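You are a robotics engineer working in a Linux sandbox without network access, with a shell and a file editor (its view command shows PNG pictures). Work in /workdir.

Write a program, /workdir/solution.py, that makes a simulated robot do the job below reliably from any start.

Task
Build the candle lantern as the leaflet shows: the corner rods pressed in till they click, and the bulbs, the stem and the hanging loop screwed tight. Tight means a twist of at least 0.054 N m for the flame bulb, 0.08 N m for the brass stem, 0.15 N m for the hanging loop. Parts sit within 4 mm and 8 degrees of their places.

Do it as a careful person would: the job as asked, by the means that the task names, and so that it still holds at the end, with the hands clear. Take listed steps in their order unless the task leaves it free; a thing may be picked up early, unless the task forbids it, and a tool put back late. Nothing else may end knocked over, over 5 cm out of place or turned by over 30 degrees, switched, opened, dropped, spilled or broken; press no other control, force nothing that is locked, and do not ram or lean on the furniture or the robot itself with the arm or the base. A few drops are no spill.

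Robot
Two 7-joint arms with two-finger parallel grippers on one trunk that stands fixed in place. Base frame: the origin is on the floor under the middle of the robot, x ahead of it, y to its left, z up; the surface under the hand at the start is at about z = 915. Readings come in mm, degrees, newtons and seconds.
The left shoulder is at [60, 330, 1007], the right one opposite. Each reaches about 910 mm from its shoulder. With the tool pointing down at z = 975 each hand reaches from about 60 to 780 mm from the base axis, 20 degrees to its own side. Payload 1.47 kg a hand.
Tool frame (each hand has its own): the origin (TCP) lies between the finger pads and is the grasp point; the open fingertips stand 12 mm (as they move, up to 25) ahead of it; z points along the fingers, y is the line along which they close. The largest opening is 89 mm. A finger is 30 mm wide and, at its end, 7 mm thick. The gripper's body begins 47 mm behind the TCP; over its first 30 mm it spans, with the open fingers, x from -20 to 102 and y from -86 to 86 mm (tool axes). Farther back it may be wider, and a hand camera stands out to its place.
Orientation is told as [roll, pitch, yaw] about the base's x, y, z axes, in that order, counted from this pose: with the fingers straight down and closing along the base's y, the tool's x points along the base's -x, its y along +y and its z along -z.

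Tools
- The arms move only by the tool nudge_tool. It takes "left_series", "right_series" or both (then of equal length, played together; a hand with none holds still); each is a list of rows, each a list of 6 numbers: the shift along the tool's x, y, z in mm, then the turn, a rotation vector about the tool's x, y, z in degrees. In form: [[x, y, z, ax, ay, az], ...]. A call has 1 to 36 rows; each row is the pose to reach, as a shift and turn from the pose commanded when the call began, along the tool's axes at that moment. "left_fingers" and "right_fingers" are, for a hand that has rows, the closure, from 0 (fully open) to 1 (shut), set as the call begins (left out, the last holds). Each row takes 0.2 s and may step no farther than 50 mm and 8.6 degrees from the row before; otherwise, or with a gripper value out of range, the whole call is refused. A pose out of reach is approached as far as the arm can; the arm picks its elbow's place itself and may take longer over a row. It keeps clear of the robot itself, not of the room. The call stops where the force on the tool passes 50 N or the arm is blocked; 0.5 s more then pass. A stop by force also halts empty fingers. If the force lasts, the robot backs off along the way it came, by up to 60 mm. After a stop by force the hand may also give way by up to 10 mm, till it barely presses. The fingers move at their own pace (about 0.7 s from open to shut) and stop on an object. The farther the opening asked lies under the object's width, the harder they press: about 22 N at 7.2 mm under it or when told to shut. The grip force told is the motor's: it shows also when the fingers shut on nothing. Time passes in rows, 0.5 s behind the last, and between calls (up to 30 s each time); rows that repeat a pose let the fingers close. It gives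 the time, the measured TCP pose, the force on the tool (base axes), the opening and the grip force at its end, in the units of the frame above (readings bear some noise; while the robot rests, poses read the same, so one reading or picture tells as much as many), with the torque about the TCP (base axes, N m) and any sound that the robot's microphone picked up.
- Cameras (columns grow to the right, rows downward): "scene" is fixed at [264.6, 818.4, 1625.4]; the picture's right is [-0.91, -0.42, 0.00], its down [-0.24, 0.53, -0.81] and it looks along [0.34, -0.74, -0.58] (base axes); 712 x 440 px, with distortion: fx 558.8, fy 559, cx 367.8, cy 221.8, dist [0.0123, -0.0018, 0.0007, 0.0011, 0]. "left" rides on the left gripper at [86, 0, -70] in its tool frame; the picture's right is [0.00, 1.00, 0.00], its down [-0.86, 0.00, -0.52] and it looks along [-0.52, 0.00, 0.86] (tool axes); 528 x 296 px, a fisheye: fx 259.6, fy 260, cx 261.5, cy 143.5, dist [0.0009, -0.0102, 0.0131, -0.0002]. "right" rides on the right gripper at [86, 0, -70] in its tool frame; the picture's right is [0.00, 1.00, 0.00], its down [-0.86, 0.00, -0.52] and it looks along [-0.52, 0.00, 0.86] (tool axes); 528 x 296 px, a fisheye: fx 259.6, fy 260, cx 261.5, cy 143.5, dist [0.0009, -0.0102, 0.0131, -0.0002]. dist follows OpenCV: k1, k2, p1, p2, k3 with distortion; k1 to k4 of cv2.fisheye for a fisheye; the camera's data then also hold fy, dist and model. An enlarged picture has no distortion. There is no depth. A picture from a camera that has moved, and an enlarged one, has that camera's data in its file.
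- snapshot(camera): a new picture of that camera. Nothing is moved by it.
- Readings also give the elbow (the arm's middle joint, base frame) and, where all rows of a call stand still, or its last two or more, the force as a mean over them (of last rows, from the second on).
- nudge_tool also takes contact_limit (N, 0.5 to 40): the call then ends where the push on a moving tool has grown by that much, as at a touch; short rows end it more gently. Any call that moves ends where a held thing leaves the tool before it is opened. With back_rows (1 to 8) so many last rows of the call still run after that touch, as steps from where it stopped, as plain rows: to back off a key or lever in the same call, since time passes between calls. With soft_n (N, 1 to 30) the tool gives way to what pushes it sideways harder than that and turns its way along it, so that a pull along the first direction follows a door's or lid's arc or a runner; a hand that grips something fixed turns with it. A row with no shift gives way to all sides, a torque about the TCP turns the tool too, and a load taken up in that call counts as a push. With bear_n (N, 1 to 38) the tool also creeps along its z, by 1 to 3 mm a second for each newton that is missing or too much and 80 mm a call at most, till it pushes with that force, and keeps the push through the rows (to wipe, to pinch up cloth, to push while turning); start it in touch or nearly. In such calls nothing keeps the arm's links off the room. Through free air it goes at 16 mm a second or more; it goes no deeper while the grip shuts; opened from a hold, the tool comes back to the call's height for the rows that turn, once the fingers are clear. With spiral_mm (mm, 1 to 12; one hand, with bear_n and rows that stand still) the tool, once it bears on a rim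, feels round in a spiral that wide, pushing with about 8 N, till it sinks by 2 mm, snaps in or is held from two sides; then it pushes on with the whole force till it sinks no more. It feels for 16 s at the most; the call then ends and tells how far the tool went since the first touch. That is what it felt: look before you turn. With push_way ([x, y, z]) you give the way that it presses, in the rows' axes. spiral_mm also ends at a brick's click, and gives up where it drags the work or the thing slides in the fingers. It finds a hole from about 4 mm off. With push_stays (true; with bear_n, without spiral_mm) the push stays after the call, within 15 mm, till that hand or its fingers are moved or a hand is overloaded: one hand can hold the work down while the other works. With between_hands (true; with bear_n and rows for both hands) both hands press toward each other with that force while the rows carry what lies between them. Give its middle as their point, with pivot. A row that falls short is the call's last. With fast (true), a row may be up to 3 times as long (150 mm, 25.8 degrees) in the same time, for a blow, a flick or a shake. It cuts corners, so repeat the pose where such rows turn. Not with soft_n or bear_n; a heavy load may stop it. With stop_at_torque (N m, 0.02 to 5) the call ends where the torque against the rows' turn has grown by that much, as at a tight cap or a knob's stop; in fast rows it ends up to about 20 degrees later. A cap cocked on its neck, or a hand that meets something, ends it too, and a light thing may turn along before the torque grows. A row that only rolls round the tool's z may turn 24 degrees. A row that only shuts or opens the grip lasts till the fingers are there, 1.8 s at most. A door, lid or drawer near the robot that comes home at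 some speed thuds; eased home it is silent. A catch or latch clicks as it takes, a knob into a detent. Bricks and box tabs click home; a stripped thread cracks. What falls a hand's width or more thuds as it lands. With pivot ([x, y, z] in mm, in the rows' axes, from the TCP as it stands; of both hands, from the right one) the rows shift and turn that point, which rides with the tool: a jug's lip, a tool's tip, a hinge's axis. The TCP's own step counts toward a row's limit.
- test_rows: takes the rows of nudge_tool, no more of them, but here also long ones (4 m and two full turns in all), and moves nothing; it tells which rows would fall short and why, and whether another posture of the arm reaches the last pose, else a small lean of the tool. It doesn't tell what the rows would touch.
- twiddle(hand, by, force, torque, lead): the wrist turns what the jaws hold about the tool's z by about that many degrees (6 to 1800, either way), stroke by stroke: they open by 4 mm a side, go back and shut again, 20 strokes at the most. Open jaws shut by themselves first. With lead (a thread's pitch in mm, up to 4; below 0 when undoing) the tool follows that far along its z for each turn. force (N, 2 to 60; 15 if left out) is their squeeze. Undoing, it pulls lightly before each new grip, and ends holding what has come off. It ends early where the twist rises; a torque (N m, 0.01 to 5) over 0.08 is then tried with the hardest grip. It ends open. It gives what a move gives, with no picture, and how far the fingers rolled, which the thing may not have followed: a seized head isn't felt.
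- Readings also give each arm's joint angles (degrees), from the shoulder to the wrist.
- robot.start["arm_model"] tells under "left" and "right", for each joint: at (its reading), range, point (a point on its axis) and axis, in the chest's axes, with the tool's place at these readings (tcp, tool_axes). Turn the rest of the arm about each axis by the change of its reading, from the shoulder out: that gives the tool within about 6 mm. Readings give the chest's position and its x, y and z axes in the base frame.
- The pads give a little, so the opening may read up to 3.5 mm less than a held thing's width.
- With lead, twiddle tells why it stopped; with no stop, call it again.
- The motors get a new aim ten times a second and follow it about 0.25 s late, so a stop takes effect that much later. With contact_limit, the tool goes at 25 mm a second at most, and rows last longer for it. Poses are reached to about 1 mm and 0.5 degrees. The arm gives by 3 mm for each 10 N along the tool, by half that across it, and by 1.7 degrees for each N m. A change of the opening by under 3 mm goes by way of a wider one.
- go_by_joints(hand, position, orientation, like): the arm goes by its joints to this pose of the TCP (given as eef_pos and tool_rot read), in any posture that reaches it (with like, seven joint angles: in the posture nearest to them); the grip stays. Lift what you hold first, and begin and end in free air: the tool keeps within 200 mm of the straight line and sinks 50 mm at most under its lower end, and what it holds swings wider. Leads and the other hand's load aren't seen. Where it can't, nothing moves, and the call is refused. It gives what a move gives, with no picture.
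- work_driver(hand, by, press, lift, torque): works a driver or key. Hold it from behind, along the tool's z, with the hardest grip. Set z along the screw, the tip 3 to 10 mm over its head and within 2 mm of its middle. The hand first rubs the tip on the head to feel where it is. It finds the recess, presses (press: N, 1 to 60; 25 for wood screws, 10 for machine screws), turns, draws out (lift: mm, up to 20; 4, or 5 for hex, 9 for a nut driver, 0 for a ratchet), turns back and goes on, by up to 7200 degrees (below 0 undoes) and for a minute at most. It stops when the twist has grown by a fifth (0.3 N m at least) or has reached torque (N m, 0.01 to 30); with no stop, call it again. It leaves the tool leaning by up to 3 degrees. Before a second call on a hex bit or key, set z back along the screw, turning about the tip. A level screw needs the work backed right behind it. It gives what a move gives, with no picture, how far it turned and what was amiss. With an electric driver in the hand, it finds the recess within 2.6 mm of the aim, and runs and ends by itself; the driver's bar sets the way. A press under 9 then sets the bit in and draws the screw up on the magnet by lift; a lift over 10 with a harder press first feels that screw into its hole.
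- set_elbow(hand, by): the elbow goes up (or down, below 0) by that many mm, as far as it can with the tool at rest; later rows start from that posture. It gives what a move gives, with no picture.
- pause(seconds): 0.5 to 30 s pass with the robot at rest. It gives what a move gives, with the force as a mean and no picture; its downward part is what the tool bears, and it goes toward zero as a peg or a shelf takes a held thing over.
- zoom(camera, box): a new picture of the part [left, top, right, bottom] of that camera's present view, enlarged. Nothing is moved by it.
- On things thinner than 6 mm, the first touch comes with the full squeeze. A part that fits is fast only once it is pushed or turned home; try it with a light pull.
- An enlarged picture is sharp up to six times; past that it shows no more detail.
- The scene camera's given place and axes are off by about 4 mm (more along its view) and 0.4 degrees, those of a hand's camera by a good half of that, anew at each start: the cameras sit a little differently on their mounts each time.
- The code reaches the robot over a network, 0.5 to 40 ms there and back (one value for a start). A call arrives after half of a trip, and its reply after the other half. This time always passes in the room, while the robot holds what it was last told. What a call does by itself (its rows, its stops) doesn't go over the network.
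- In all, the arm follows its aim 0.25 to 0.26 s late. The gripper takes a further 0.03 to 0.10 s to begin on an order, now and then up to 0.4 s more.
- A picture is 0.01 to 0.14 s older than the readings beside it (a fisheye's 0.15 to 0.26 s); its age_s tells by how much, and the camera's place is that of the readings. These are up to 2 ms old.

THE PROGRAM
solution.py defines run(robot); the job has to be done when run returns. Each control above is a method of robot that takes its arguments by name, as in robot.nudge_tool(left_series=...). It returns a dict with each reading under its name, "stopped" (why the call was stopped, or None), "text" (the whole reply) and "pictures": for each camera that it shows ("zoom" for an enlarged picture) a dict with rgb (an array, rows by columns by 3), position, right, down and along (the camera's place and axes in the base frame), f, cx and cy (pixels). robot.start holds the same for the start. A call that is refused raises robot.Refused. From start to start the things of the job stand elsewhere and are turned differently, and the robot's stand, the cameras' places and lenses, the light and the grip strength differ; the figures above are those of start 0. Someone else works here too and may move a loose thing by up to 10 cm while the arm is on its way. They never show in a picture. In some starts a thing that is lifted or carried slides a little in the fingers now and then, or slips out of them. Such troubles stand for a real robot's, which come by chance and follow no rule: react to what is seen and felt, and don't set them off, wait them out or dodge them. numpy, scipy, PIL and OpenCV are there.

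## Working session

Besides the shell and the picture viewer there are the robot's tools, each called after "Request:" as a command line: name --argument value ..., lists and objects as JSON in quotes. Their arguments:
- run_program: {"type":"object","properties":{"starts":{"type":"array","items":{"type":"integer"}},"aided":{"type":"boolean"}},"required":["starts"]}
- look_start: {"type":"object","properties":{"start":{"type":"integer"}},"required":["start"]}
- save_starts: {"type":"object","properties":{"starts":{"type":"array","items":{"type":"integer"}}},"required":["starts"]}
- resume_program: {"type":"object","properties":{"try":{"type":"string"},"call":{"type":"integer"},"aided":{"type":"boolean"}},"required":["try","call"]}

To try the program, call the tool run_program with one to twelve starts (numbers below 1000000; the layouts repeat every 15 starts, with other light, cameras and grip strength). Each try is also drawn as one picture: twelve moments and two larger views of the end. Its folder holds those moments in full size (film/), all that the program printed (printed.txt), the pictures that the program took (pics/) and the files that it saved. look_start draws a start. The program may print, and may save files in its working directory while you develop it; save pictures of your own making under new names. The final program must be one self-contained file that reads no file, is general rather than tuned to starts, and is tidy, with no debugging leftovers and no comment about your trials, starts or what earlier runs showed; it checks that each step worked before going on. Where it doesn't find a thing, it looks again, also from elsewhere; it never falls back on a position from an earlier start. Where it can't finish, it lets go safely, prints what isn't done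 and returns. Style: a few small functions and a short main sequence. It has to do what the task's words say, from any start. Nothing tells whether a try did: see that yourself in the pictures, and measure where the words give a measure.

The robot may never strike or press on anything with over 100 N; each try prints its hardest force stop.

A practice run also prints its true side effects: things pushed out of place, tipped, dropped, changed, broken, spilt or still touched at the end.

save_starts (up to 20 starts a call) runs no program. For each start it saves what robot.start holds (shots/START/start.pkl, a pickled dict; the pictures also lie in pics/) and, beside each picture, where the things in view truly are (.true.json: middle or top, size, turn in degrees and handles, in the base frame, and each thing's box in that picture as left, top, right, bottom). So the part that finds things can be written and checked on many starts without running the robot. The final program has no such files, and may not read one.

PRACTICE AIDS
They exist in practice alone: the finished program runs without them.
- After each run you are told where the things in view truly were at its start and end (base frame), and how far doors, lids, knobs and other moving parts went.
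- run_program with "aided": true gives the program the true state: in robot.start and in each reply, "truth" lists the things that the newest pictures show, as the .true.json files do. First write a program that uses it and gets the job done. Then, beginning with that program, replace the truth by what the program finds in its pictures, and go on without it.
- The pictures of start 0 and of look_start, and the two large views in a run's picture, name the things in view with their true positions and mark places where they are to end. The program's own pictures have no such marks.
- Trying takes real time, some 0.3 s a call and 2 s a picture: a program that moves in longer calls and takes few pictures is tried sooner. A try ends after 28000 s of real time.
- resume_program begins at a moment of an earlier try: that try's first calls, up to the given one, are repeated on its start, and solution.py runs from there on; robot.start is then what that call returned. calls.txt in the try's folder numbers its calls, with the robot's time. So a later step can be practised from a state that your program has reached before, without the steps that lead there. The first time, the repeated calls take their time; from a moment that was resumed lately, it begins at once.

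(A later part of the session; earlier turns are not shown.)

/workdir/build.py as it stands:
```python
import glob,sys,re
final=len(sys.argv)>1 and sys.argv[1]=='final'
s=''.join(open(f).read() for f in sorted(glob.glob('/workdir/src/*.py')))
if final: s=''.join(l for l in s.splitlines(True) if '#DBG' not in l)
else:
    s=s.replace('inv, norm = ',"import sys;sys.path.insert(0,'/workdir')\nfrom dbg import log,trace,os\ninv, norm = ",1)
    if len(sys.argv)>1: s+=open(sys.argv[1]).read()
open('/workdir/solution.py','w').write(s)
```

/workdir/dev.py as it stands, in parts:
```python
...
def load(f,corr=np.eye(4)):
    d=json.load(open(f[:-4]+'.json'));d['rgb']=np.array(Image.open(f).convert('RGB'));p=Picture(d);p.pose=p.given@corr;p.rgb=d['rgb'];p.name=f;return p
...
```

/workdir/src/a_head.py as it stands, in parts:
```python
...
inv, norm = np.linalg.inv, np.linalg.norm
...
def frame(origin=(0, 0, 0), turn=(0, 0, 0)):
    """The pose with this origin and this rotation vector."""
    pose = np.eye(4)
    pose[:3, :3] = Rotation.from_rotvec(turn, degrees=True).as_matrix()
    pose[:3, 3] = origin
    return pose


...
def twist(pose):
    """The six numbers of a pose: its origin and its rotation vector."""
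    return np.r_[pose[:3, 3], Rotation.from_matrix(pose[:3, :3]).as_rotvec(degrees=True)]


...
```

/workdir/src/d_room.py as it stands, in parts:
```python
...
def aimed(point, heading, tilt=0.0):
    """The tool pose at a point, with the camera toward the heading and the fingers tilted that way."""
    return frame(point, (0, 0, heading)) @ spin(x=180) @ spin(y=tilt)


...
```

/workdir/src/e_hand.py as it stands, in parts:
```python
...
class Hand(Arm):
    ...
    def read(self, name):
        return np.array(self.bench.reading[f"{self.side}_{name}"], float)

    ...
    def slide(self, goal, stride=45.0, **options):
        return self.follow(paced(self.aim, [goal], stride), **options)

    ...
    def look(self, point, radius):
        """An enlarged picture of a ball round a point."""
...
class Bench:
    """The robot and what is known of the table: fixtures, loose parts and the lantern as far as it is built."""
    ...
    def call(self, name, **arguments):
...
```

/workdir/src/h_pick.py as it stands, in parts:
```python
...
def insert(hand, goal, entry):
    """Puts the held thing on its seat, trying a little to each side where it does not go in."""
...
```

```bash
cd /workdir && cut -c1-200 runs/020_start45/log.txt | sed -n 1,215p
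```

```text
33 64s large leaflet 0.53 0.61 <792.2,117.5,0.0 y0.6 l0.0>
33 64s large base 0.55 0.68 <597.2,52.6,0.0 y10.2 l0.0>
33 64s large full rod rack 0.56 0.82 <604.8,-230.7,0.0 y5.4 l0.0>
33 64s large cross 0.51 0.66 <676.4,361.6,0.0 y-17.5 l0.0>
33 64s large top frame 0.53 0.63 <439.0,298.9,0.0 y2.2 l0.0>
33 64s large bulb rack 0.62 0.68 <418.4,-218.1,0.0 y0.1 l0.0>
44 111s mount right [0.02 1.33 0.12 0.42 0.17 -0.09] <597.4,50.6,-0.9 y9.6 l0.2> 0.81
59 133s mount left [3.86 1.47 -2.14 0.09 -0.46 0.44] <600.5,51.4,0.9 y8.8 l0.3> 0.76
59 133s small [[spacer 1.69 585 246 0] [sleeve 1.5 321 -123 0] [bulb 1.5 410 -67 0] [loop 1.48 328 -217 0] [bulb 1.44 488 -214 0] [sleeve 1.34 532 -292 0] [sleeve 1.34 342 125 0] [bulb 1.33 467 50 0] 
64 172s inspect bulb <405.8,42.8,21.4 y-54.0 l95.2> 0.61
64 172s plan base 30.8 left 0 0 <600.5,51.4,0.0 y8.8 l0.0>
66 177s locate base <599.6,49.7,-0.7 y8.8 l0.0> 0.73 [-0.89 -1.74]
71 183s  at grasp -1.2 [0.1 -1 -0.4]
73 185s took base left 0 o 12.3 g 27.3 [-0.01 0.05 50.9]
79 194s set down base <535.1,125.0,2.5 y-54.2 l0.3> [-4.3 0.5 3.7]
82 198s locate base <534.0,125.4,-0.8 y-54.7 l0.0> 0.75 [-1.02 0.35]
82 198s room loop 29.9 399.5
82 198s plan spacer 32.6 left 30 0 <585.5,246.3,0.0 y-1.0 l0.0>
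84 202s locate spacer <586.6,244.8,-0.0 y-3.0 l0.0> 0.94 [1.11 -1.53]
88 206s  at grasp -1.1 [-0.2 -0.3 0.5]
91 209s took spacer left 0 o 29.7 g 25.2 [1.42 0.27 28.8]
95 213s  slid? 0.29 0.92 [-2.64 0.55 0.37 0.24 -0.78 -0.07]
95 213s load spacer [-2.64 0.55 0.37 0.24 -0.78 -0.07] 0.92
95 213s host base <533.8,126.3,-0.9 y-54.6 l0.1> 0.73 [-0.84 0.39 -0.09 0.1 0.04 0.14]
98 219s  down [-0.12 -0.31 0.81] [-0.4 -0.7 -0.2]
101 221s check spacer [0.72 -0.38 1.21 -0.04 0.31 0.07] 0.97
101 221s plan cross 28.7 left 0 0 <676.2,362.2,0.0 y-18.3 l0.0>
103 223s locate cross <675.6,361.8,-0.2 y-18.2 l0.0> 0.76 [-0.54 -0.35]
107 229s  at grasp -0.7 [0.1 -0.6 0.5]
109 231s took cross left 0 o 25.9 g 26.1 [-0.98 -0.99 42.5]
113 235s  slid? 0.65 0.67 [-0.45 0.45 0.45 0.25 0.76 0.75]
113 235s load cross [-0.37 0.49 0.28 0.23 0.71 0.7] 0.65
113 235s host base <533.8,125.5,-0.5 y-54.8 l0.3> 0.7 [0.61 -0.45 0.39 0.11 0.22 -0.2]
115 239s  down [0.83 -0.27 0.21] [0.3 0 -3.3]
118 242s check cross [0.71 -0.24 -0.1 -0.18 -0.74 0.04] 0.75
118 242s plan sleeve 30 left 315 0 <342.5,124.9,0.0 y9.3 l0.0>
120 247s locate sleeve <344.3,124.3,0.4 y6.2 l0.0> 0.9 [1.85 -0.65]
124 251s  at grasp -1.4 [-0.5 -0.4 0.2]
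126 253s took sleeve left 0 o 22.1 g 23.1 [0.59 -0.27 44.4]
130 256s load sleeve [0.23 0.68 -0.13 0.44 0.23 -0] 0.94
130 256s host cross <534.2,124.7,29.6 y-54.7 l0.4> 0.81 [0.73 -0.07 -0.88 0.17 -0.08 0.08]
133 261s  down [2.28 1.05 1.66] [0 0.3 0.7]
134 262s  bear [2.08 1.35 0.56] [-2.4 1.7 12.7]
137 265s check sleeve [-0.15 -2.44 1.02 0.25 -0.36 0.31] 0.9
137 265s plan sleeve 30 left 300 0 <321.1,-122.6,0.0 y0.6 l0.0>
140 270s locate sleeve <323.6,-122.7,0.5 y0.6 l0.0> 0.94 [2.52 -0.14]
145 275s  at grasp -0.6 [-0.2 -0.7 0.8]
147 277s took sleeve left 0 o 22.1 g 23 [0.2 -0.06 44.6]
151 281s load sleeve [0.65 0.76 0.09 0.24 0.2 0.02] 0.94
151 281s host cross <536.4,127.1,29.8 y-57.0 l0.4> 0.66 [-0.66 3.21 0.16 -0.09 0.06 -2.32]
155 284s  down [-0.27 -1.26 45.5] [0.6 -0.4 0.1]
156 289s  bear [0.03 -2.16 0.37] [1.2 -1.1 10.8]
159 292s check sleeve [-0.55 -1.28 2.37 -0.07 0.12 0.37] 0.97
159 292s plan sleeve 29.3 right 225 0 <531.8,-292.3,0.0 y2.1 l0.0>
162 300s locate sleeve <531.8,-292.5,1.8 y3.8 l0.0> 0.98 [-0 -0.22]
165 303s  at grasp -0.1 [-0.4 0.7 0]
168 305s took sleeve right 0 o 21 g 22.5 [-0.85 -0.35 45]
173 314s  slid? 0.6 0.94 [-2 -1.46 -1.15 0.2 0.53 -0.04]
173 314s load sleeve [-2 -1.46 -1.15 0.2 0.53 -0.04] 0.94
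173 314s host cross <533.0,125.8,32.9 y-54.7 l0.5> 0.76 [-0.8 -3.55 3.13 0.08 0.07 2.36]
177 319s  down [0.73 -0.31 1.17] [0.1 -0.1 0.5]
180 322s check sleeve [-1.21 0.18 1.98 0.07 -0.12 0.21] 0.91
180 322s plan sleeve 25 right 15 12 <753.3,-147.5,0.0 y2.1 l0.0>
182 325s locate sleeve <752.0,-148.2,2.5 y0.1 l0.0> 0.91 [-1.31 -0.7]
185 329s  at grasp 0.7 [0.8 0.5 -0.1]
188 332s took sleeve right 12 o 22 g 23 [-10.6 -0.2 44.9]
193 336s load sleeve [0.05 -1.22 -0.1 0.03 0.31 0.01] 0.95
193 336s host cross <533.2,125.4,32.9 y-54.7 l0.3> 0.7 [0.43 -0.06 0.02 -0.13 -0.18 0.03]
195 341s  down [-0.71 1.13 0.48] [0.1 -0.6 1.6]
198 343s check sleeve [1.22 0.19 0.93 0.03 0.05 0.07] 0.89
198 343s plan bulb 46.6 left -179.9 -40 <405.8,42.8,21.4 y-54.0 l95.2>
201 354s locate bulb <404.8,44.6,20.5 y-53.0 l95.2> 0.84 [-0.98 1.77]
204 357s  at grasp -0.2 [0.2 -0.2 0.4]
206 359s took bulb left -40 o 23.3 g 22.5 [7.53 0.59 36.6]
210 365s load bulb [0.73 1.24 1.34 0.63 0.37 -0.35] 0.87
210 365s host cross <537.3,125.8,29.7 y-53.5 l0.3> 0.6 [2.09 3.59 -3.17 0.06 0.02 1.12]
213 368s  down [-0.04 0.09 5.02] [0.7 -0.5 -0.2]
214 370s  bear [-0.34 0.69 3.22] [-0.4 1.8 6.5]
215 372s  bear [-0.54 0.79 3.02] [-1.6 0.9 7.9]
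221 376s  down [0.31 -0.19 5.22] [-0.6 0.6 -0.1]
222 378s  bear [-0.19 0.11 3.62] [-1.4 2.2 7.6]
223 380s  bear [-0.69 0.01 3.52] [-1.4 1 6.1]
229 384s  down [0.12 1.06 4.02] [-0.7 0 1.2]
230 386s  bear [0.22 1.56 0.02] [0.3 1.3 5.5]
233 389s check bulb [-0.78 -2.74 1.68 -0.37 0.25 0.25] 0.88
235 392s host cross <534.8,124.4,30.6 y-56.7 l0.3> 0.71 [-0.32 -2.83 0.87 -0.01 0.01 -3.15]
241 462s    ! twiddle fingers rolled: 905.0 | strokes: 8 | stopped: the twist at the wrist rose to the torque asked for
241 462s tight bulb True [905]
242 464s plan bulb 30.4 left 315 0 <410.2,-67.0,0.0 y0.6 l0.0>
245 469s locate bulb <412.5,-68.6,0.2 y2.6 l0.0> 0.87 [2.29 -1.6]
248 473s  at grasp 0.2 [-0.1 0.3 -0.1]
251 476s took bulb left 0 o 23.3 g 22.4 [0.83 1.03 42.1]
255 480s  slid? 0.5 0.52 [-3.34 2.2 3.27 0.98 2.85 0.04]
255 480s load bulb [-0.41 2.51 0.35 0.49 -0.15 0.03] 0.5
255 480s host cross <535.1,124.4,30.4 y-57.8 l0.3> 0.68 [0.14 0.23 -0.21 0 -0.18 -1.08]
257 482s  down [-0.41 0.01 4.42] [-0.5 0 0.5]
258 484s  bear [-0.71 -0.99 3.82] [-1.6 0.1 7.9]
263 488s  down [-0.27 -0.22 4.72] [0.3 -1 1.2]
264 490s  bear [-0.57 -1.52 3.92] [-2.6 -0.8 6.6]
268 493s  down [-0.26 0.74 4.72] [-1.1 -0.3 1.8]
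269 495s  bear [-0.56 0.94 4.12] [-0.9 -0.8 6.3]
273 500s  down [-0.25 -1.54 0.62] [-2 -1.2 1.2]
276 502s check bulb [-0.55 0.94 0.44 0.55 0.47 -0.34] 0.96
278 503s host cross <535.0,125.0,31.0 y-56.9 l0.3> 0.61 [-0.56 0.25 0.64 -0.06 -0.11 0.89]
283 576s    ! twiddle fingers rolled: 910.0 | strokes: 8 | stopped: the twist at the wrist rose to the torque asked for
283 576s tight bulb True [910]
284 577s plan bulb 27.2 right 45 6 <488.2,-214.0,0.0 y4.0 l0.0>
287 585s locate bulb <488.6,-214.0,1.3 y4.8 l0.0> 0.92 [0.35 -0.03]
292 590s  at grasp -1 [-1.1 0.2 0]
294 593s took bulb right 6 o 23.2 g 21.8 [-5.02 -0.01 40.7]
298 596s load bulb [-0.71 -1.65 -0.06 0.8 0.68 0.12] 0.84
298 596s host cross <532.1,125.7,32.1 y-58.3 l0.4> 0.72 [-2.17 -2.11 1.09 0.13 0.07 -1.46]
301 600s  down [1.07 0.19 0.78] [0.4 -2 0.1]
304 602s check bulb [0.81 1.95 2.36 0.67 0.51 -0.18] 0.96
307 610s host cross <536.3,125.4,32.5 y-58.4 l0.4> 0.63 [2.43 3.5 0.4 0.07 -0.03 -0.11]
311 679s    ! twiddle fingers rolled: 891.0 | strokes: 8 | stopped: the twist at the wrist rose to the torque asked for
311 679s tight bulb True [891]
312 680s plan bulb 23.8 left 255 -12 <467.3,50.2,0.0 y-0.1 l0.0>
315 685s locate bulb <468.0,50.0,0.2 y2.6 l0.0> 0.85 [0.68 -0.2]
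319 689s  at grasp -1 [-0.1 -1.1 0]
321 691s took bulb left -12 o 23.6 g 22.3 [10.5 -0.64 40.3]
325 696s  slid? 0.69 0.7 [-0.64 0.86 1.66 -0.18 2.27 0.09]
325 696s load bulb [0.23 0.83 0.93 0.01 0.31 0.02] 0.69
325 696s host cross <534.9,124.7,31.1 y-56.6 l0.4> 0.65 [-0.11 -1.59 -1.39 -0.05 -0.03 1.81]
328 700s  down [0.05 0.34 -0.88] [0.1 0.5 0.4]
331 702s check bulb [0.39 -0.62 1.15 -0.91 -0.09 -0.33] 0.93
333 704s host cross <535.2,125.6,30.8 y-57.6 l0.5> 0.67 [-0.6 0.66 -0.32 0.11 0.19 -0.99]
340 775s    ! twiddle fingers rolled: 885.0 | strokes: 8 | stopped: the twist at the wrist rose to the torque asked for
340 775s tight bulb True [885]
343 777s host base <534.7,126.1,0.2 y-54.8 l0.3> 0.6 [-0.54 -0.15 0.35 -0.14 0.02 -0.04]
343 777s host cross <535.5,126.0,31.9 y-58.4 l0.5> 0.68 [0.36 0.6 0.7 0.12 -0.07 -0.73]
343 777s skew -3.5
345 780s host cross <534.5,124.6,30.7 y-58.4 l0.5> 0.8 [0.62 -1.57 -1.11 0.06 0.08 -0.04]
357 792s host base <535.1,125.9,-1.5 y-54.8 l0.3> 0.56 [-0.55 1.24 -1.23 0.11 0.01 0.02]
357 792s host cross <535.4,125.6,29.9 y-54.4 l0.5> 0.69 [0.23 0.2 0.4 -0.16 -0.09 4.04]
357 792s skew 0.5
382 832s small [[rosette 1.57 383 61 0] [rosette 0.76 573 -440 0]]
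382 832s room rosette 30.2 168.8
382 832s room loop 29.1 400.5
382 832s plan rod 30.8 right 60 0 <593.9,-129.3,7.5 y5.3 l0.0>
384 842s locate rod <594.4,-129.1,7.6 y7.4 l1.2> 0.86 [0.44 0.13]
388 846s  at grasp 2.5 [0.4 -0.1 1.4]
391 849s took rod right 0 o 12 g 26.5 [-1.11 -0.86 127.2]
396 853s load rod [-0.74 -1.24 -0.47 -0.22 0.3 0.08] 0.81
396 853s host base <532.9,126.3,3.1 y-53.9 l0.6> 0.81 [-1.9 -1.77 4.15 0.06 0.25 0.9]
401 858s  down [0.51 0.66 -1.2] [1.2 -1.5 4.2]
402 860s    ! nudge_tool heard: snap
405 863s check rod [1.99 0.3 0.08 0.31 -0.1 0.4] 0.95
405 863s plan rod 30.8 right 60 0 <599.1,-179.1,7.5 y5.0 l0.0>
407 867s locate rod <599.5,-180.4,7.6 y3.1 l1.1> 0.87 [0.42 -1.34]
412 872s  at grasp 1.4 [0.7 1 0.2]
413 874s took rod right 0 o 11.9 g 25.2 [-0.74 -0.6 126.2]
418 879s load rod [0.03 -1.71 -0.24 -0.06 0.66 -0.05] 0.79
418 879s host base <533.4,126.5,3.0 y-53.9 l0.4> 0.76 [0.21 0.48 -0.01 0.14 -0.51 0.06]
420 882s    ! nudge_tool heard: snap
420 882s  down [0.09 -0.32 -3.12] [-1 -1.4 0]
423 884s check rod [-0.48 1.34 -1.11 0.13 -0.23 0.05] 0.9
423 884s plan rod 25.3 right 315 20 <604.0,-228.7,7.5 y5.4 l0.0>
425 889s locate rod <604.5,-229.6,7.5 y-1.8 l0.8> 0.86 [0.47 -0.86]
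430 895s  at grasp -1.7 [0.1 -0.9 -0.4]
433 898s took rod right 20 o 12 g 25.2 [-48.4 0.59 117.2]
438 903s load rod [0.05 -1.45 0.21 0.36 0.22 0.12] 0.79
438 903s host base <533.2,125.5,2.5 y-54.0 l0.4> 0.74 [0.68 -0.68 -0.59 -0.03 0.24 -0.14]
441 907s  down [-0.02 -0.59 -2.69] [0.1 -0.8 0.1]
442 909s    ! nudge_tool heard: snap
445 912s check rod [-0.38 -0.77 -2.39 -0.14 -0.06 0.01] 0.68
445 912s plan rod 24.2 right 330 28 <609.1,-278.5,7.5 y5.5 l0.0>
447 915s locate rod <611.6,-280.7,7.7 y7.3 l1.3> 0.8 [2.47 -2.23]
451 921s  at grasp -1 [1.1 -0.4 0.3]
454 924s took rod right 28 o 12 g 25.6 [-62.7 -0.3 111.1]
459 929s load rod [0.57 -1.38 -1.65 0.02 -0.71 -0.03] 0.83
459 929s host base <532.5,126.0,0.6 y-54.0 l0.5> 0.74 [-0.8 -0.27 -1.85 0.04 0.09 -0.04]
464 935s  down [0.32 -0.49 -0.29] [1.2 -0.4 -1]
467 938s check rod [-0.14 -0.63 0.49 -0.11 0.01 -0.2] 0.84
467 938s plan stem 26.8 right 0 12 <614.3,-328.5,7.5 y5.2 l0.0>
469 942s locate stem <613.6,-329.1,7.6 y3.7 l0.6> 0.83 [-0.7 -0.51]
474 949s  at grasp 0.4 [0.5 1 0.1]
475 950s took stem right 12 o 14.1 g 25.5 [-32.7 -0.03 144.4]
480 955s load stem [-0.09 -1.21 -0.54 -0.26 0.3 -0.17] 0.84
480 955s host base <533.0,125.9,1.0 y-54.0 l0.3> 0.78 [0.32 0.33 0.41 -0.17 -0.18 0.09]
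483 960s  down [-0.59 -0.99 -0.39] [-5 -3.9 -1.1]
486 962s check stem [-0.65 1.64 -2.74 0.87 0.2 0.44] 0.8
490 970s host base <534.9,125.9,-0.1 y-54.7 l0.2> 0.71 [1.13 1.52 -1.14 -0.05 -0.01 -0.77]
498 1048s    ! twiddle fingers rolled: 1240.0 | strokes: 8
499 1078s    ! twiddle fingers rolled: 184.0 | strokes: 4 | stopped: the twist at the wrist rose to the torque asked for
499 1078s tight stem True [1424]
500 1079s plan top frame 31.9 left 0 0 <439.0,298.9,0.0 y2.2 l0.0>
502 1082s locate top frame <440.2,295.6,-0.4 y0.6 l0.0> 0.57 [1.26 -3.26]
504 1084s  at grasp -0.5 [-0.6 0.9 -0.7]
507 1087s took top frame left 0 o 28.3 g 26.1 [0.94 -0.6 77.9]
511 1092s  slid? 0.69 0.68 [-1.54 0.85 0.05 0.4 1.16 0.05]
511 1092s load top frame [-1.42 0.74 -0.01 0.31 1.08 0.05] 0.69
511 1092s host base <534.2,126.7,-2.3 y-55.1 l0.4> 0.69 [-1.05 -0.08 -2.18 -0.07 0.27 -0.35]
514 1098s  down [-0.18 0.54 1.59] [-3 -0.8 -2]
515 1099s  bear [-0.68 0.44 1.19] [-0.9 -1.1 10.4]
518 1102s check top frame [-0.73 0.34 -0.03 0.02 -0.23 0.25] 0.69
518 1102s plan rosette 30.2 left 300 0 <383.0,60.6,0.0 y0.5 l0.0>
520 1106s locate rosette <384.7,61.5,0.2 y1.5 l0.0> 0.88 [1.7 0.9]
525 1110s  at grasp -3.5 [-0.2 0.1 0.9]
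528 1113s took rosette left 0 o 34.9 g 24.1 [0.08 0.66 23.5]
532 1117s load rosette [0.21 0.49 0.35 0.8 0.58 -0.03] 0.84
532 1117s host base <534.2,126.6,-3.0 y-54.8 l0.4> 0.66 [0.08 -0.06 -0.68 -0.03 -0.06 0.29]
538 1125s  down [1.09 -0.96 2.13] [-0.6 -0.9 -0.4]
539 1127s  bear [0.89 -0.86 2.13] [0 -0.4 10.7]
542 1129s check rosette [1.06 0.55 2.8 -0.94 0.18 -0.13] 0.81
542 1129s plan loop 29.9 left 0 0 <327.8,-216.7,0.0 y-17.8 l0.0>
545 1134s locate loop <330.9,-217.6,-0.2 y-20.2 l0.0> 0.86 [3.06 -0.91]
550 1140s  at grasp 0.7 [-0.8 1.1 0.3]
552 1142s took loop left 0 o 6.5 g 27.7 [-0.19 -0.13 47.4]
556 1146s load loop [-0.17 0.7 -0.34 0.54 -0.72 0.68] 0.8
556 1146s host base <534.8,127.1,-1.7 y-54.8 l0.3> 0.66 [-0.05 0.71 1.26 -0.02 -0.1 0.02]
560 1151s  down [-0.84 -0.94 1.58] [-1 -1.2 -0.3]
561 1153s  bear [-1.24 -0.74 1.48] [-0.2 -0.6 6.3]
564 1156s check loop [0 -0.99 -0.18 0.34 -1.54 1.35] 0.8
566 1157s host base <534.2,126.7,-2.2 y-54.8 l0.3> 0.7 [-0.05 -0.69 -0.44 0.03 0.03 -0.03]
```

```bash
cd /workdir && mkdir -p exp && cat > exp/small.py <<'E'

def run(robot):
    import pickle
    bench=Bench(robot);h=bench.hands[0];rng=np.random.default_rng(1);D=[]
    def go(tag,rows,**k):
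        a=h.pose;bench.call("nudge_tool",left_series=[list(map(float,r)) for r in rows],**k);D.append((tag,np.array(rows[-1],float),a,h.pose))
    h.slide(aimed((520,100,1130),-20))
    for i in range(15): go('zero',[[0]*6])
    for i in range(40): go('small',[[*rng.normal(0,.7,3),0,0,0]])
    for i in range(20): go('small3',[[*rng.normal(0,.7,3),0,0,0]]*3)
    for i in range(20):
        go('up',[[*rng.normal(0,1,2),-8,0,0,0]])
        go('zero2',[[0]*6])
        go('down',[[0,0,4,0,0,0],[0,0,8,0,0,0]],contact_limit=5)
    for i in range(10):
        go('up40',[[0,0,-20,0,0,0],[0,0,-40,0,0,0]])
        go('down40',[[0,0,5*k,0,0,0] for k in range(1,9)],contact_limit=5)
    pickle.dump(D,open('D.pkl','wb'))
E
python3 build.py exp/small.py
```

```text
(no output)
```

Request:
run_program --starts '[0,1]' --aided true

```text
start 0: the program ran to its end; ended at 143 s after 156 calls; force stops 0; side effects: none; picture: runs/022_start0/film.png
truly, at the start (base frame, mm): lantern base middle [600.0, 50.0, 951.0], turned -171.0 degrees; brass spacer middle [586.0, 245.0, 926.0], turned 155.0 degrees; candle arm cross middle [676.0, 362.0, 945.0], turned 72.0 degrees; candle sleeve middle [344.0, 124.0, 937.0], turned -101.0 degrees; candle sleeve middle [754.0, -149.0, 937.0], turned 163.0 degrees; candle sleeve middle [324.0, -123.0, 937.0], turned 28.0 degrees; candle sleeve middle [534.0, -293.0, 937.0], turned -87.0 degrees; arched top frame middle [440.0, 296.0, 945.0], turned -89.0 degrees; brass rosette middle [385.0, 61.0, 919.0], turned 153.0 degrees; flame bulb middle [389.0, 66.0, 934.0], turned 35.0 degrees; corner rod middle [596.0, -131.0, 1004.0], turned -174.0 degrees; flame bulb middle [491.0, -214.0, 944.0], turned -177.0 degrees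; corner rod middle [601.0, -180.0, 1004.0], turned -174.0 degrees; flame bulb middle [413.0, -68.0, 944.0], turned -41.0 degrees; corner rod middle [606.0, -230.0, 1004.0], turned -174.0 degrees; flame bulb middle [469.0, 49.0, 944.0], turned -50.0 degrees
truly, at the end (base frame, mm): lantern base middle [600.0, 50.0, 951.0], turned -171.0 degrees; brass spacer middle [586.0, 245.0, 926.0], turned 155.0 degrees; candle arm cross middle [676.0, 362.0, 945.0], turned 72.0 degrees; candle sleeve middle [344.0, 124.0, 937.0], turned -101.0 degrees; candle sleeve middle [754.0, -149.0, 937.0], turned 163.0 degrees; candle sleeve middle [324.0, -123.0, 937.0], turned 28.0 degrees; candle sleeve middle [534.0, -293.0, 937.0], turned -87.0 degrees; arched top frame middle [440.0, 296.0, 945.0], turned -89.0 degrees; brass rosette middle [385.0, 61.0, 919.0], turned 153.0 degrees; flame bulb middle [389.0, 66.0, 934.0], turned 35.0 degrees; corner rod middle [596.0, -131.0, 1004.0], turned -174.0 degrees; flame bulb middle [491.0, -214.0, 944.0], turned -177.0 degrees; corner rod middle [601.0, -180.0, 1004.0], turned -174.0 degrees; flame bulb middle [413.0, -68.0, 944.0], turned -41.0 degrees; corner rod middle [606.0, -230.0, 1004.0], turned -174.0 degrees; flame bulb middle [469.0, 49.0, 944.0], turned -50.0 degrees

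start 1: the program ran to its end; ended at 144 s after 156 calls; force stops 0; side effects: none; picture: runs/022_start1/film.png
truly, at the start (base frame, mm): lantern base middle [616.0, 58.0, 951.0], turned 82.0 degrees; brass spacer middle [494.0, 198.0, 926.0], turned 133.0 degrees; candle arm cross middle [662.0, 321.0, 945.0], turned -59.0 degrees; candle sleeve middle [391.0, 33.0, 937.0], turned -101.0 degrees; candle sleeve middle [471.0, -57.0, 937.0], turned 62.0 degrees; candle sleeve middle [487.0, -128.0, 937.0], turned 65.0 degrees; candle sleeve middle [581.0, -359.0, 937.0], turned -158.0 degrees; arched top frame middle [432.0, 357.0, 945.0], turned 3.0 degrees; brass rosette middle [480.0, 30.0, 919.0], turned 2.0 degrees; flame bulb middle [390.0, -67.0, 944.0], turned 160.0 degrees; corner rod middle [698.0, -123.0, 1004.0], turned 178.0 degrees; flame bulb middle [338.0, -276.0, 944.0], turned -55.0 degrees; corner rod middle [696.0, -173.0, 1004.0], turned 178.0 degrees; flame bulb middle [508.0, -262.0, 944.0], turned -76.0 degrees; corner rod middle [695.0, -223.0, 1004.0], turned 178.0 degrees; flame bulb middle [489.0, -325.0, 944.0], turned -93.0 degrees
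truly, at the end (base frame, mm): lantern base middle [616.0, 58.0, 951.0], turned 82.0 degrees; brass spacer middle [494.0, 198.0, 926.0], turned 133.0 degrees; candle arm cross middle [662.0, 321.0, 945.0], turned -59.0 degrees; candle sleeve middle [391.0, 33.0, 937.0], turned -101.0 degrees; candle sleeve middle [471.0, -57.0, 937.0], turned 62.0 degrees; candle sleeve middle [487.0, -128.0, 937.0], turned 65.0 degrees; candle sleeve middle [581.0, -359.0, 937.0], turned -158.0 degrees; arched top frame middle [432.0, 357.0, 945.0], turned 3.0 degrees; brass rosette middle [480.0, 30.0, 919.0], turned 2.0 degrees; flame bulb middle [390.0, -67.0, 944.0], turned 160.0 degrees; corner rod middle [698.0, -123.0, 1004.0], turned 178.0 degrees; flame bulb middle [338.0, -276.0, 944.0], turned -55.0 degrees; corner rod middle [696.0, -173.0, 1004.0], turned 178.0 degrees; flame bulb middle [508.0, -262.0, 944.0], turned -76.0 degrees; corner rod middle [695.0, -223.0, 1004.0], turned 178.0 degrees; flame bulb middle [489.0, -325.0, 944.0], turned -93.0 degrees
```

```bash
cd /workdir && cat > /tmp/t.py <<'E'
import sys;sys.path.insert(0,'/workdir')
from dev import *
for r in(0,1):
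    D=pickle.load(open(f'runs/022_start{r}/D.pkl','rb'))
    c=D[0][2];print('--',r)
    E=[]
    for i,(tag,row,a,b) in enumerate(D):
        d=twist(inv(a)@b)-row;E.append(d)
        c=c@frame(row[:3],row[3:])
        if r==0 and (i<25 or 55<i<62 or 75<=i<93 or i>146): print(tag,row[:3],'moved-row',d,'cum',twist(inv(c)@b))
    E=np.array(E);T=np.array([d[0] for d in D])
    for t in dict.fromkeys(T): print(t,E[T==t].mean(0),E[T==t].std(0))
E
python3 /tmp/t.py
```

```text
-- 0
zero [0. 0. 0.] moved-row [-0.25  0.2   0.3   0.    0.    0.2 ] cum [-0.25  0.2   0.3   0.    0.    0.2 ]
zero [0. 0. 0.] moved-row [-0. -0.  0. -0. -0. -0.] cum [-0.25  0.2   0.3   0.    0.    0.2 ]
zero [0. 0. 0.] moved-row [-0. -0.  0. -0. -0. -0.] cum [-0.25  0.2   0.3   0.    0.    0.2 ]
zero [0. 0. 0.] moved-row [-0. -0.  0. -0. -0. -0.] cum [-0.25  0.2   0.3   0.    0.    0.2 ]
zero [0. 0. 0.] moved-row [-0. -0.  0. -0. -0. -0.] cum [-0.25  0.2   0.3   0.    0.    0.2 ]
zero [0. 0. 0.] moved-row [-0. -0.  0. -0. -0. -0.] cum [-0.25  0.2   0.3   0.    0.    0.2 ]
zero [0. 0. 0.] moved-row [-0. -0.  0. -0. -0. -0.] cum [-0.25  0.2   0.3   0.    0.    0.2 ]
zero [0. 0. 0.] moved-row [-0. -0.  0. -0. -0. -0.] cum [-0.25  0.2   0.3   0.    0.    0.2 ]
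zero [0. 0. 0.] moved-row [-0. -0.  0. -0. -0. -0.] cum [-0.25  0.2   0.3   0.    0.    0.2 ]
zero [0. 0. 0.] moved-row [-0. -0.  0. -0. -0. -0.] cum [-0.25  0.2   0.3   0.    0.    0.2 ]
zero [0. 0. 0.] moved-row [-0. -0.  0. -0. -0. -0.] cum [-0.25  0.2   0.3   0.    0.    0.2 ]
zero [0. 0. 0.] moved-row [-0. -0.  0. -0. -0. -0.] cum [-0.25  0.2   0.3   0.    0.    0.2 ]
zero [0. 0. 0.] moved-row [-0. -0.  0. -0. -0. -0.] cum [-0.25  0.2   0.3   0.    0.    0.2 ]
zero [0. 0. 0.] moved-row [-0. -0.  0. -0. -0. -0.] cum [-0.25  0.2   0.3   0.    0.    0.2 ]
zero [0. 0. 0.] moved-row [-0. -0.  0. -0. -0. -0.] cum [-0.25  0.2   0.3   0.    0.    0.2 ]
small [0.24 0.58 0.23] moved-row [-0.55  0.92 -0.43  0.    0.    0.1 ] cum [-0.8   1.11 -0.13  0.    0.    0.3 ]
small [-0.91  0.63  0.31] moved-row [ 0.2   0.05 -0.31  0.    0.    0.  ] cum [-0.6   1.16 -0.44  0.    0.    0.3 ]
small [-0.38  0.41  0.26] moved-row [-1.01 -0.11 -0.15  0.    0.    0.  ] cum [-1.61  1.04 -0.59  0.    0.    0.3 ]
small [0.21 0.02 0.38] moved-row [-0.17  0.07  0.82 -0.    0.   -0.1 ] cum [-1.78  1.12  0.22  0.    0.    0.2 ]
small [-0.52 -0.11 -0.34] moved-row [ 0.39  0.05  0.24 -0.   -0.   -0.  ] cum [-1.39  1.17  0.46  0.    0.    0.2 ]
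small [ 0.42  0.03 -0.2 ] moved-row [ 0.35 -0.84  0.1  -0.   -0.   -0.  ] cum [-1.04  0.33  0.56  0.    0.    0.2 ]
small [-0.55 -0.18  0.01] moved-row [-0.88  0.06 -1.1  -0.   -0.   -0.  ] cum [-1.92  0.39 -0.54  0.    0.    0.2 ]
small [-0.19  0.91  0.7 ] moved-row [ 1.04 -0.04  0.69 -0.   -0.   -0.  ] cum [-0.88  0.35  0.15  0.    0.    0.2 ]
small [-1.9  -1.32 -0.12] moved-row [-0.46  0.69 -0.07  0.    0.    0.1 ] cum [-1.34  1.03  0.08  0.    0.    0.3 ]
small [-0.3   0.15  0.15] moved-row [ 0.48 -0.22 -0.05 -0.    0.   -0.1 ] cum [-0.86  0.81  0.03  0.    0.    0.2 ]
small3 [ 0.43  1.78 -0.7 ] moved-row [ 0.3   0.82  0.5  -0.   -0.   -0.  ] cum [-1.35  0.97  0.55  0.    0.    0.2 ]
small3 [-0.88  0.41 -0.59] moved-row [ 0.35  0.2  -0.61 -0.   -0.   -0.  ] cum [-1.    1.17 -0.06  0.    0.    0.2 ]
small3 [-0.35 -0.24  0.37] moved-row [-0.3  -0.37 -0.37 -0.   -0.   -0.  ] cum [-1.29  0.79 -0.43  0.    0.    0.2 ]
small3 [-0.28  0.19 -0.12] moved-row [ 0.28 -0.19  0.12 -0.   -0.   -0.  ] cum [-1.01  0.6  -0.31  0.    0.    0.2 ]
small3 [-0.59 -0.22 -0.67] moved-row [-0.31 -0.51  0.67 -0.   -0.   -0.  ] cum [-1.32  0.09  0.36  0.    0.    0.2 ]
small3 [ 0.   -0.79 -0.77] moved-row [-0.47  0.1  -0.23 -0.   -0.   -0.  ] cum [-1.78  0.19  0.12  0.    0.    0.2 ]
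up [ 0.49  0.16 -8.  ] moved-row [-0.28 -0.14  0.2  -0.   -0.   -0.  ] cum [-1.59  1.33 -0.13  0.    0.    0.2 ]
zero2 [0. 0. 0.] moved-row [-0.13 -0.06 -0.2  -0.   -0.   -0.  ] cum [-1.72  1.27 -0.33  0.    0.    0.2 ]
down [0. 0. 8.] moved-row [ 0.2  -0.07 -0.1   0.    0.    0.1 ] cum [-1.52  1.2  -0.43  0.    0.    0.3 ]
up [-0.93  2.87 -8.  ] moved-row [0.19 0.38 0.3  0.   0.   0.  ] cum [-1.34  1.58 -0.13  0.    0.    0.3 ]
zero2 [0. 0. 0.] moved-row [-0.1  -0.28 -0.2  -0.    0.   -0.1 ] cum [-1.44  1.3  -0.33  0.    0.    0.2 ]
down [0. 0. 8.] moved-row [0.14 0.06 0.2  0.   0.   0.1 ] cum [-1.3   1.36 -0.13  0.    0.    0.3 ]
up [ 0.88 -1.14 -8.  ] moved-row [-0.14  0.01  0.4  -0.    0.   -0.1 ] cum [-1.43  1.37  0.27  0.    0.    0.2 ]
zero2 [0. 0. 0.] moved-row [-0.19  0.07  0.2  -0.   -0.   -0.  ] cum [-1.62  1.44  0.47  0.    0.    0.2 ]
down [0. 0. 8.] moved-row [-0.65 -0.93 -1.2  -0.   -0.   -0.  ] cum [-2.26  0.5  -0.73  0.    0.    0.2 ]
up [-0.78  0.09 -8.  ] moved-row [ 0.78  0.55  0.5  -0.   -0.   -0.  ] cum [-1.48  1.05 -0.23  0.    0.    0.2 ]
zero2 [0. 0. 0.] moved-row [-0.   0.  -0.4 -0.  -0.  -0. ] cum [-1.48  1.05 -0.63  0.    0.    0.2 ]
down [0. 0. 8.] moved-row [ 0.43 -0.9   0.6  -0.   -0.   -0.  ] cum [-1.05  0.15 -0.03  0.    0.    0.2 ]
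up [-1.55  0.17 -8.  ] moved-row [0.6  0.17 0.8  0.   0.   0.1 ] cum [-0.44  0.32  0.77  0.    0.    0.3 ]
zero2 [0. 0. 0.] moved-row [-0.26 -0.12 -0.2  -0.    0.   -0.1 ] cum [-0.7   0.2   0.57  0.    0.    0.2 ]
down [0. 0. 8.] moved-row [-0.46  0.17 -0.5  -0.   -0.1  -0.  ] cum [-1.16  0.37  0.07  0.   -0.1   0.2 ]
up [-0.46  1.23 -8.  ] moved-row [-0.16  0.37 -0.1   0.    0.1   0.  ] cum [-1.31  0.74 -0.03  0.    0.    0.2 ]
zero2 [0. 0. 0.] moved-row [-0.03 -0.09 -0.2  -0.   -0.   -0.  ] cum [-1.34  0.65 -0.23  0.    0.    0.2 ]
down [0. 0. 8.] moved-row [ 0.16 -0.48  0.4  -0.   -0.   -0.  ] cum [-1.18  0.17  0.17  0.    0.    0.2 ]
up40 [  0.   0. -40.] moved-row [ 0.14 -0.1  -0.1  -0.    0.1  -0.  ] cum [-1.4   0.58 -0.13  0.    0.    0.3 ]
down40 [ 0.  0. 40.] moved-row [ 0.35 -0.1   0.2   0.   -0.1   0.  ] cum [-1.04  0.48  0.07  0.   -0.1   0.3 ]
up40 [  0.   0. -40.] moved-row [-0.6   0.49 -0.9  -0.    0.2  -0.1 ] cum [-1.58  0.96 -0.83  0.    0.1   0.2 ]
down40 [ 0.  0. 40.] moved-row [-0.13 -0.06  0.6   0.   -0.2   0.  ] cum [-1.64  0.9  -0.23  0.   -0.1   0.2 ]
up40 [  0.   0. -40.] moved-row [-0.35  0.29  1.1   0.    0.1   0.  ] cum [-1.92  1.19  0.87  0.    0.    0.2 ]
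down40 [ 0.  0. 40.] moved-row [ 0.48 -0.04 -0.3   0.   -0.1   0.1 ] cum [-1.44  1.15  0.57  0.   -0.1   0.3 ]
up40 [  0.   0. -40.] moved-row [ 0.78 -0.12  0.7  -0.    0.1  -0.  ] cum [-0.59  1.03  1.27  0.    0.    0.3 ]
down40 [ 0.  0. 40.] moved-row [-1.02 -0.35 -1.1   0.    0.    0.  ] cum [-1.61  0.68  0.17  0.    0.    0.3 ]
zero [-0.02  0.01  0.02  0.   -0.    0.01] [0.06 0.05 0.07 0.   0.   0.05]
small [-0.02  0.01 -0.   -0.   -0.   -0.  ] [0.48 0.63 0.41 0.   0.   0.04]
small3 [-0.02  0.05 -0.03 -0.   -0.   -0.  ] [0.46 0.47 0.53 0.   0.   0.  ]
up [ 0.09  0.09  0.37 -0.    0.02 -0.04] [0.51 0.34 0.54 0.   0.04 0.07]
zero2 [-0.11 -0.03 -0.16 -0.   -0.   -0.01] [0.09 0.1  0.16 0.   0.   0.04]
down [-0.05 -0.08 -0.19  0.   -0.03  0.06] [0.4  0.53 0.57 0.   0.05 0.05]
up40 [ 0.03  0.07  0.05  0.01  0.06 -0.05] [0.5  0.43 0.66 0.03 0.07 0.05]
down40 [ 0.03 -0.1  -0.03 -0.01 -0.05  0.05] [0.76 0.69 0.74 0.03 0.08 0.05]
-- 1
zero [-0.    0.01  0.03  0.01 -0.    0.01] [0.07 0.03 0.13 0.02 0.   0.05]
small [-0.03 -0.01  0.03 -0.    0.   -0.  ] [0.4  0.41 0.48 0.   0.02 0.02]
small3 [ 0.01  0.01 -0.08 -0.    0.   -0.  ] [0.53 0.46 0.4  0.   0.   0.  ]
up [ 0.04  0.13  0.05 -0.    0.01  0.  ] [0.6  0.73 0.58 0.   0.04 0.  ]
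zero2 [-0.09  0.03 -0.11 -0.   -0.01 -0.  ] [0.1  0.14 0.28 0.   0.04 0.  ]
down [ 0.07 -0.1   0.09 -0.    0.   -0.  ] [0.39 0.56 0.43 0.   0.   0.  ]
up40 [ 0.41 -0.45  0.13 -0.    0.   -0.  ] [0.76 0.54 0.74 0.   0.04 0.  ]
down40 [-0.47  0.36 -0.13 -0.    0.   -0.  ] [0.84 0.82 0.83 0.   0.04 0.  ]
```

```bash
cd /workdir && cat > exp/small.py <<'E'

def run(robot):
    import pickle
    bench=Bench(robot);h=bench.hands[0];rng=np.random.default_rng(1);D=[]
    base=[t for t in robot.start['truth'] if t['name'].endswith('base')][0]['centre']
    def go(tag,rows,**k):
        a=h.pose;bench.call("nudge_tool",left_series=[list(map(float,r)) for r in rows],**k)
        p=h.look(np.r_[base[:2],930],90)
        D.append((tag,np.array(rows[-1],float),a,h.pose,p.given,h.read('joint angles')))
    h.slide(aimed((base[0],base[1],1040),-20))
    go('zero',[[0]*6])
    for i in range(25): go('small',[[*rng.normal(0,.7,3),0,0,0]])
    for i in range(6):
        go('up',[[*rng.normal(0,1,2),-8,0,0,0]])
        go('down',[[0,0,4,0,0,0],[0,0,8,0,0,0]],contact_limit=5)
    for i in range(4):
        go('up40',[[0,0,-20,0,0,0],[0,0,-40,0,0,0]])
        go('down40',[[0,0,5*k,0,0,0] for k in range(1,9)],contact_limit=5)
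    pickle.dump((base,D),open('D.pkl','wb'))
E
python3 build.py exp/small.py
```

```text
(no output)
```

Request:
run_program --starts '[5]' --aided true

```text
start 5: the program ran to its end; ended at 46 s after 93 calls; force stops 0; side effects: none; picture: runs/023_start5/film.png
truly, at the start (base frame, mm): lantern base middle [530.0, 119.0, 951.0], turned -89.0 degrees; brass spacer middle [669.0, 151.0, 926.0], turned 139.0 degrees; candle arm cross middle [670.0, 373.0, 945.0], turned 10.0 degrees; candle sleeve middle [390.0, -265.0, 937.0], turned -44.0 degrees; candle sleeve middle [482.0, -118.0, 937.0], turned 132.0 degrees; candle sleeve middle [704.0, 42.0, 937.0], turned 100.0 degrees; candle sleeve middle [328.0, -197.0, 937.0], turned -96.0 degrees; arched top frame middle [501.0, 368.0, 945.0], turned 93.0 degrees; brass rosette middle [362.0, 188.0, 919.0], turned 143.0 degrees; flame bulb middle [385.0, 251.0, 944.0], turned -154.0 degrees; corner rod middle [599.0, -36.0, 1004.0], turned -171.0 degrees; flame bulb middle [532.0, -224.0, 944.0], turned -25.0 degrees; corner rod middle [607.0, -85.0, 1004.0], turned -171.0 degrees; flame bulb middle [418.0, 14.0, 944.0], turned -64.0 degrees; corner rod middle [615.0, -135.0, 1004.0], turned -171.0 degrees; flame bulb middle [328.0, -6.0, 944.0], turned -101.0 degrees
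truly, at the end (base frame, mm): lantern base middle [530.0, 119.0, 951.0], turned -89.0 degrees; brass spacer middle [669.0, 151.0, 926.0], turned 139.0 degrees; candle arm cross middle [670.0, 373.0, 945.0], turned 10.0 degrees; candle sleeve middle [390.0, -265.0, 937.0], turned -44.0 degrees; candle sleeve middle [482.0, -118.0, 937.0], turned 132.0 degrees; candle sleeve middle [704.0, 42.0, 937.0], turned 100.0 degrees; candle sleeve middle [328.0, -197.0, 937.0], turned -96.0 degrees; arched top frame middle [501.0, 368.0, 945.0], turned 93.0 degrees; brass rosette middle [362.0, 188.0, 919.0], turned 143.0 degrees; flame bulb middle [385.0, 251.0, 944.0], turned -154.0 degrees; corner rod middle [599.0, -36.0, 1004.0], turned -171.0 degrees; flame bulb middle [532.0, -224.0, 944.0], turned -25.0 degrees; corner rod middle [607.0, -85.0, 1004.0], turned -171.0 degrees; flame bulb middle [418.0, 14.0, 944.0], turned -64.0 degrees; corner rod middle [615.0, -135.0, 1004.0], turned -171.0 degrees; flame bulb middle [328.0, -6.0, 944.0], turned -101.0 degrees
```

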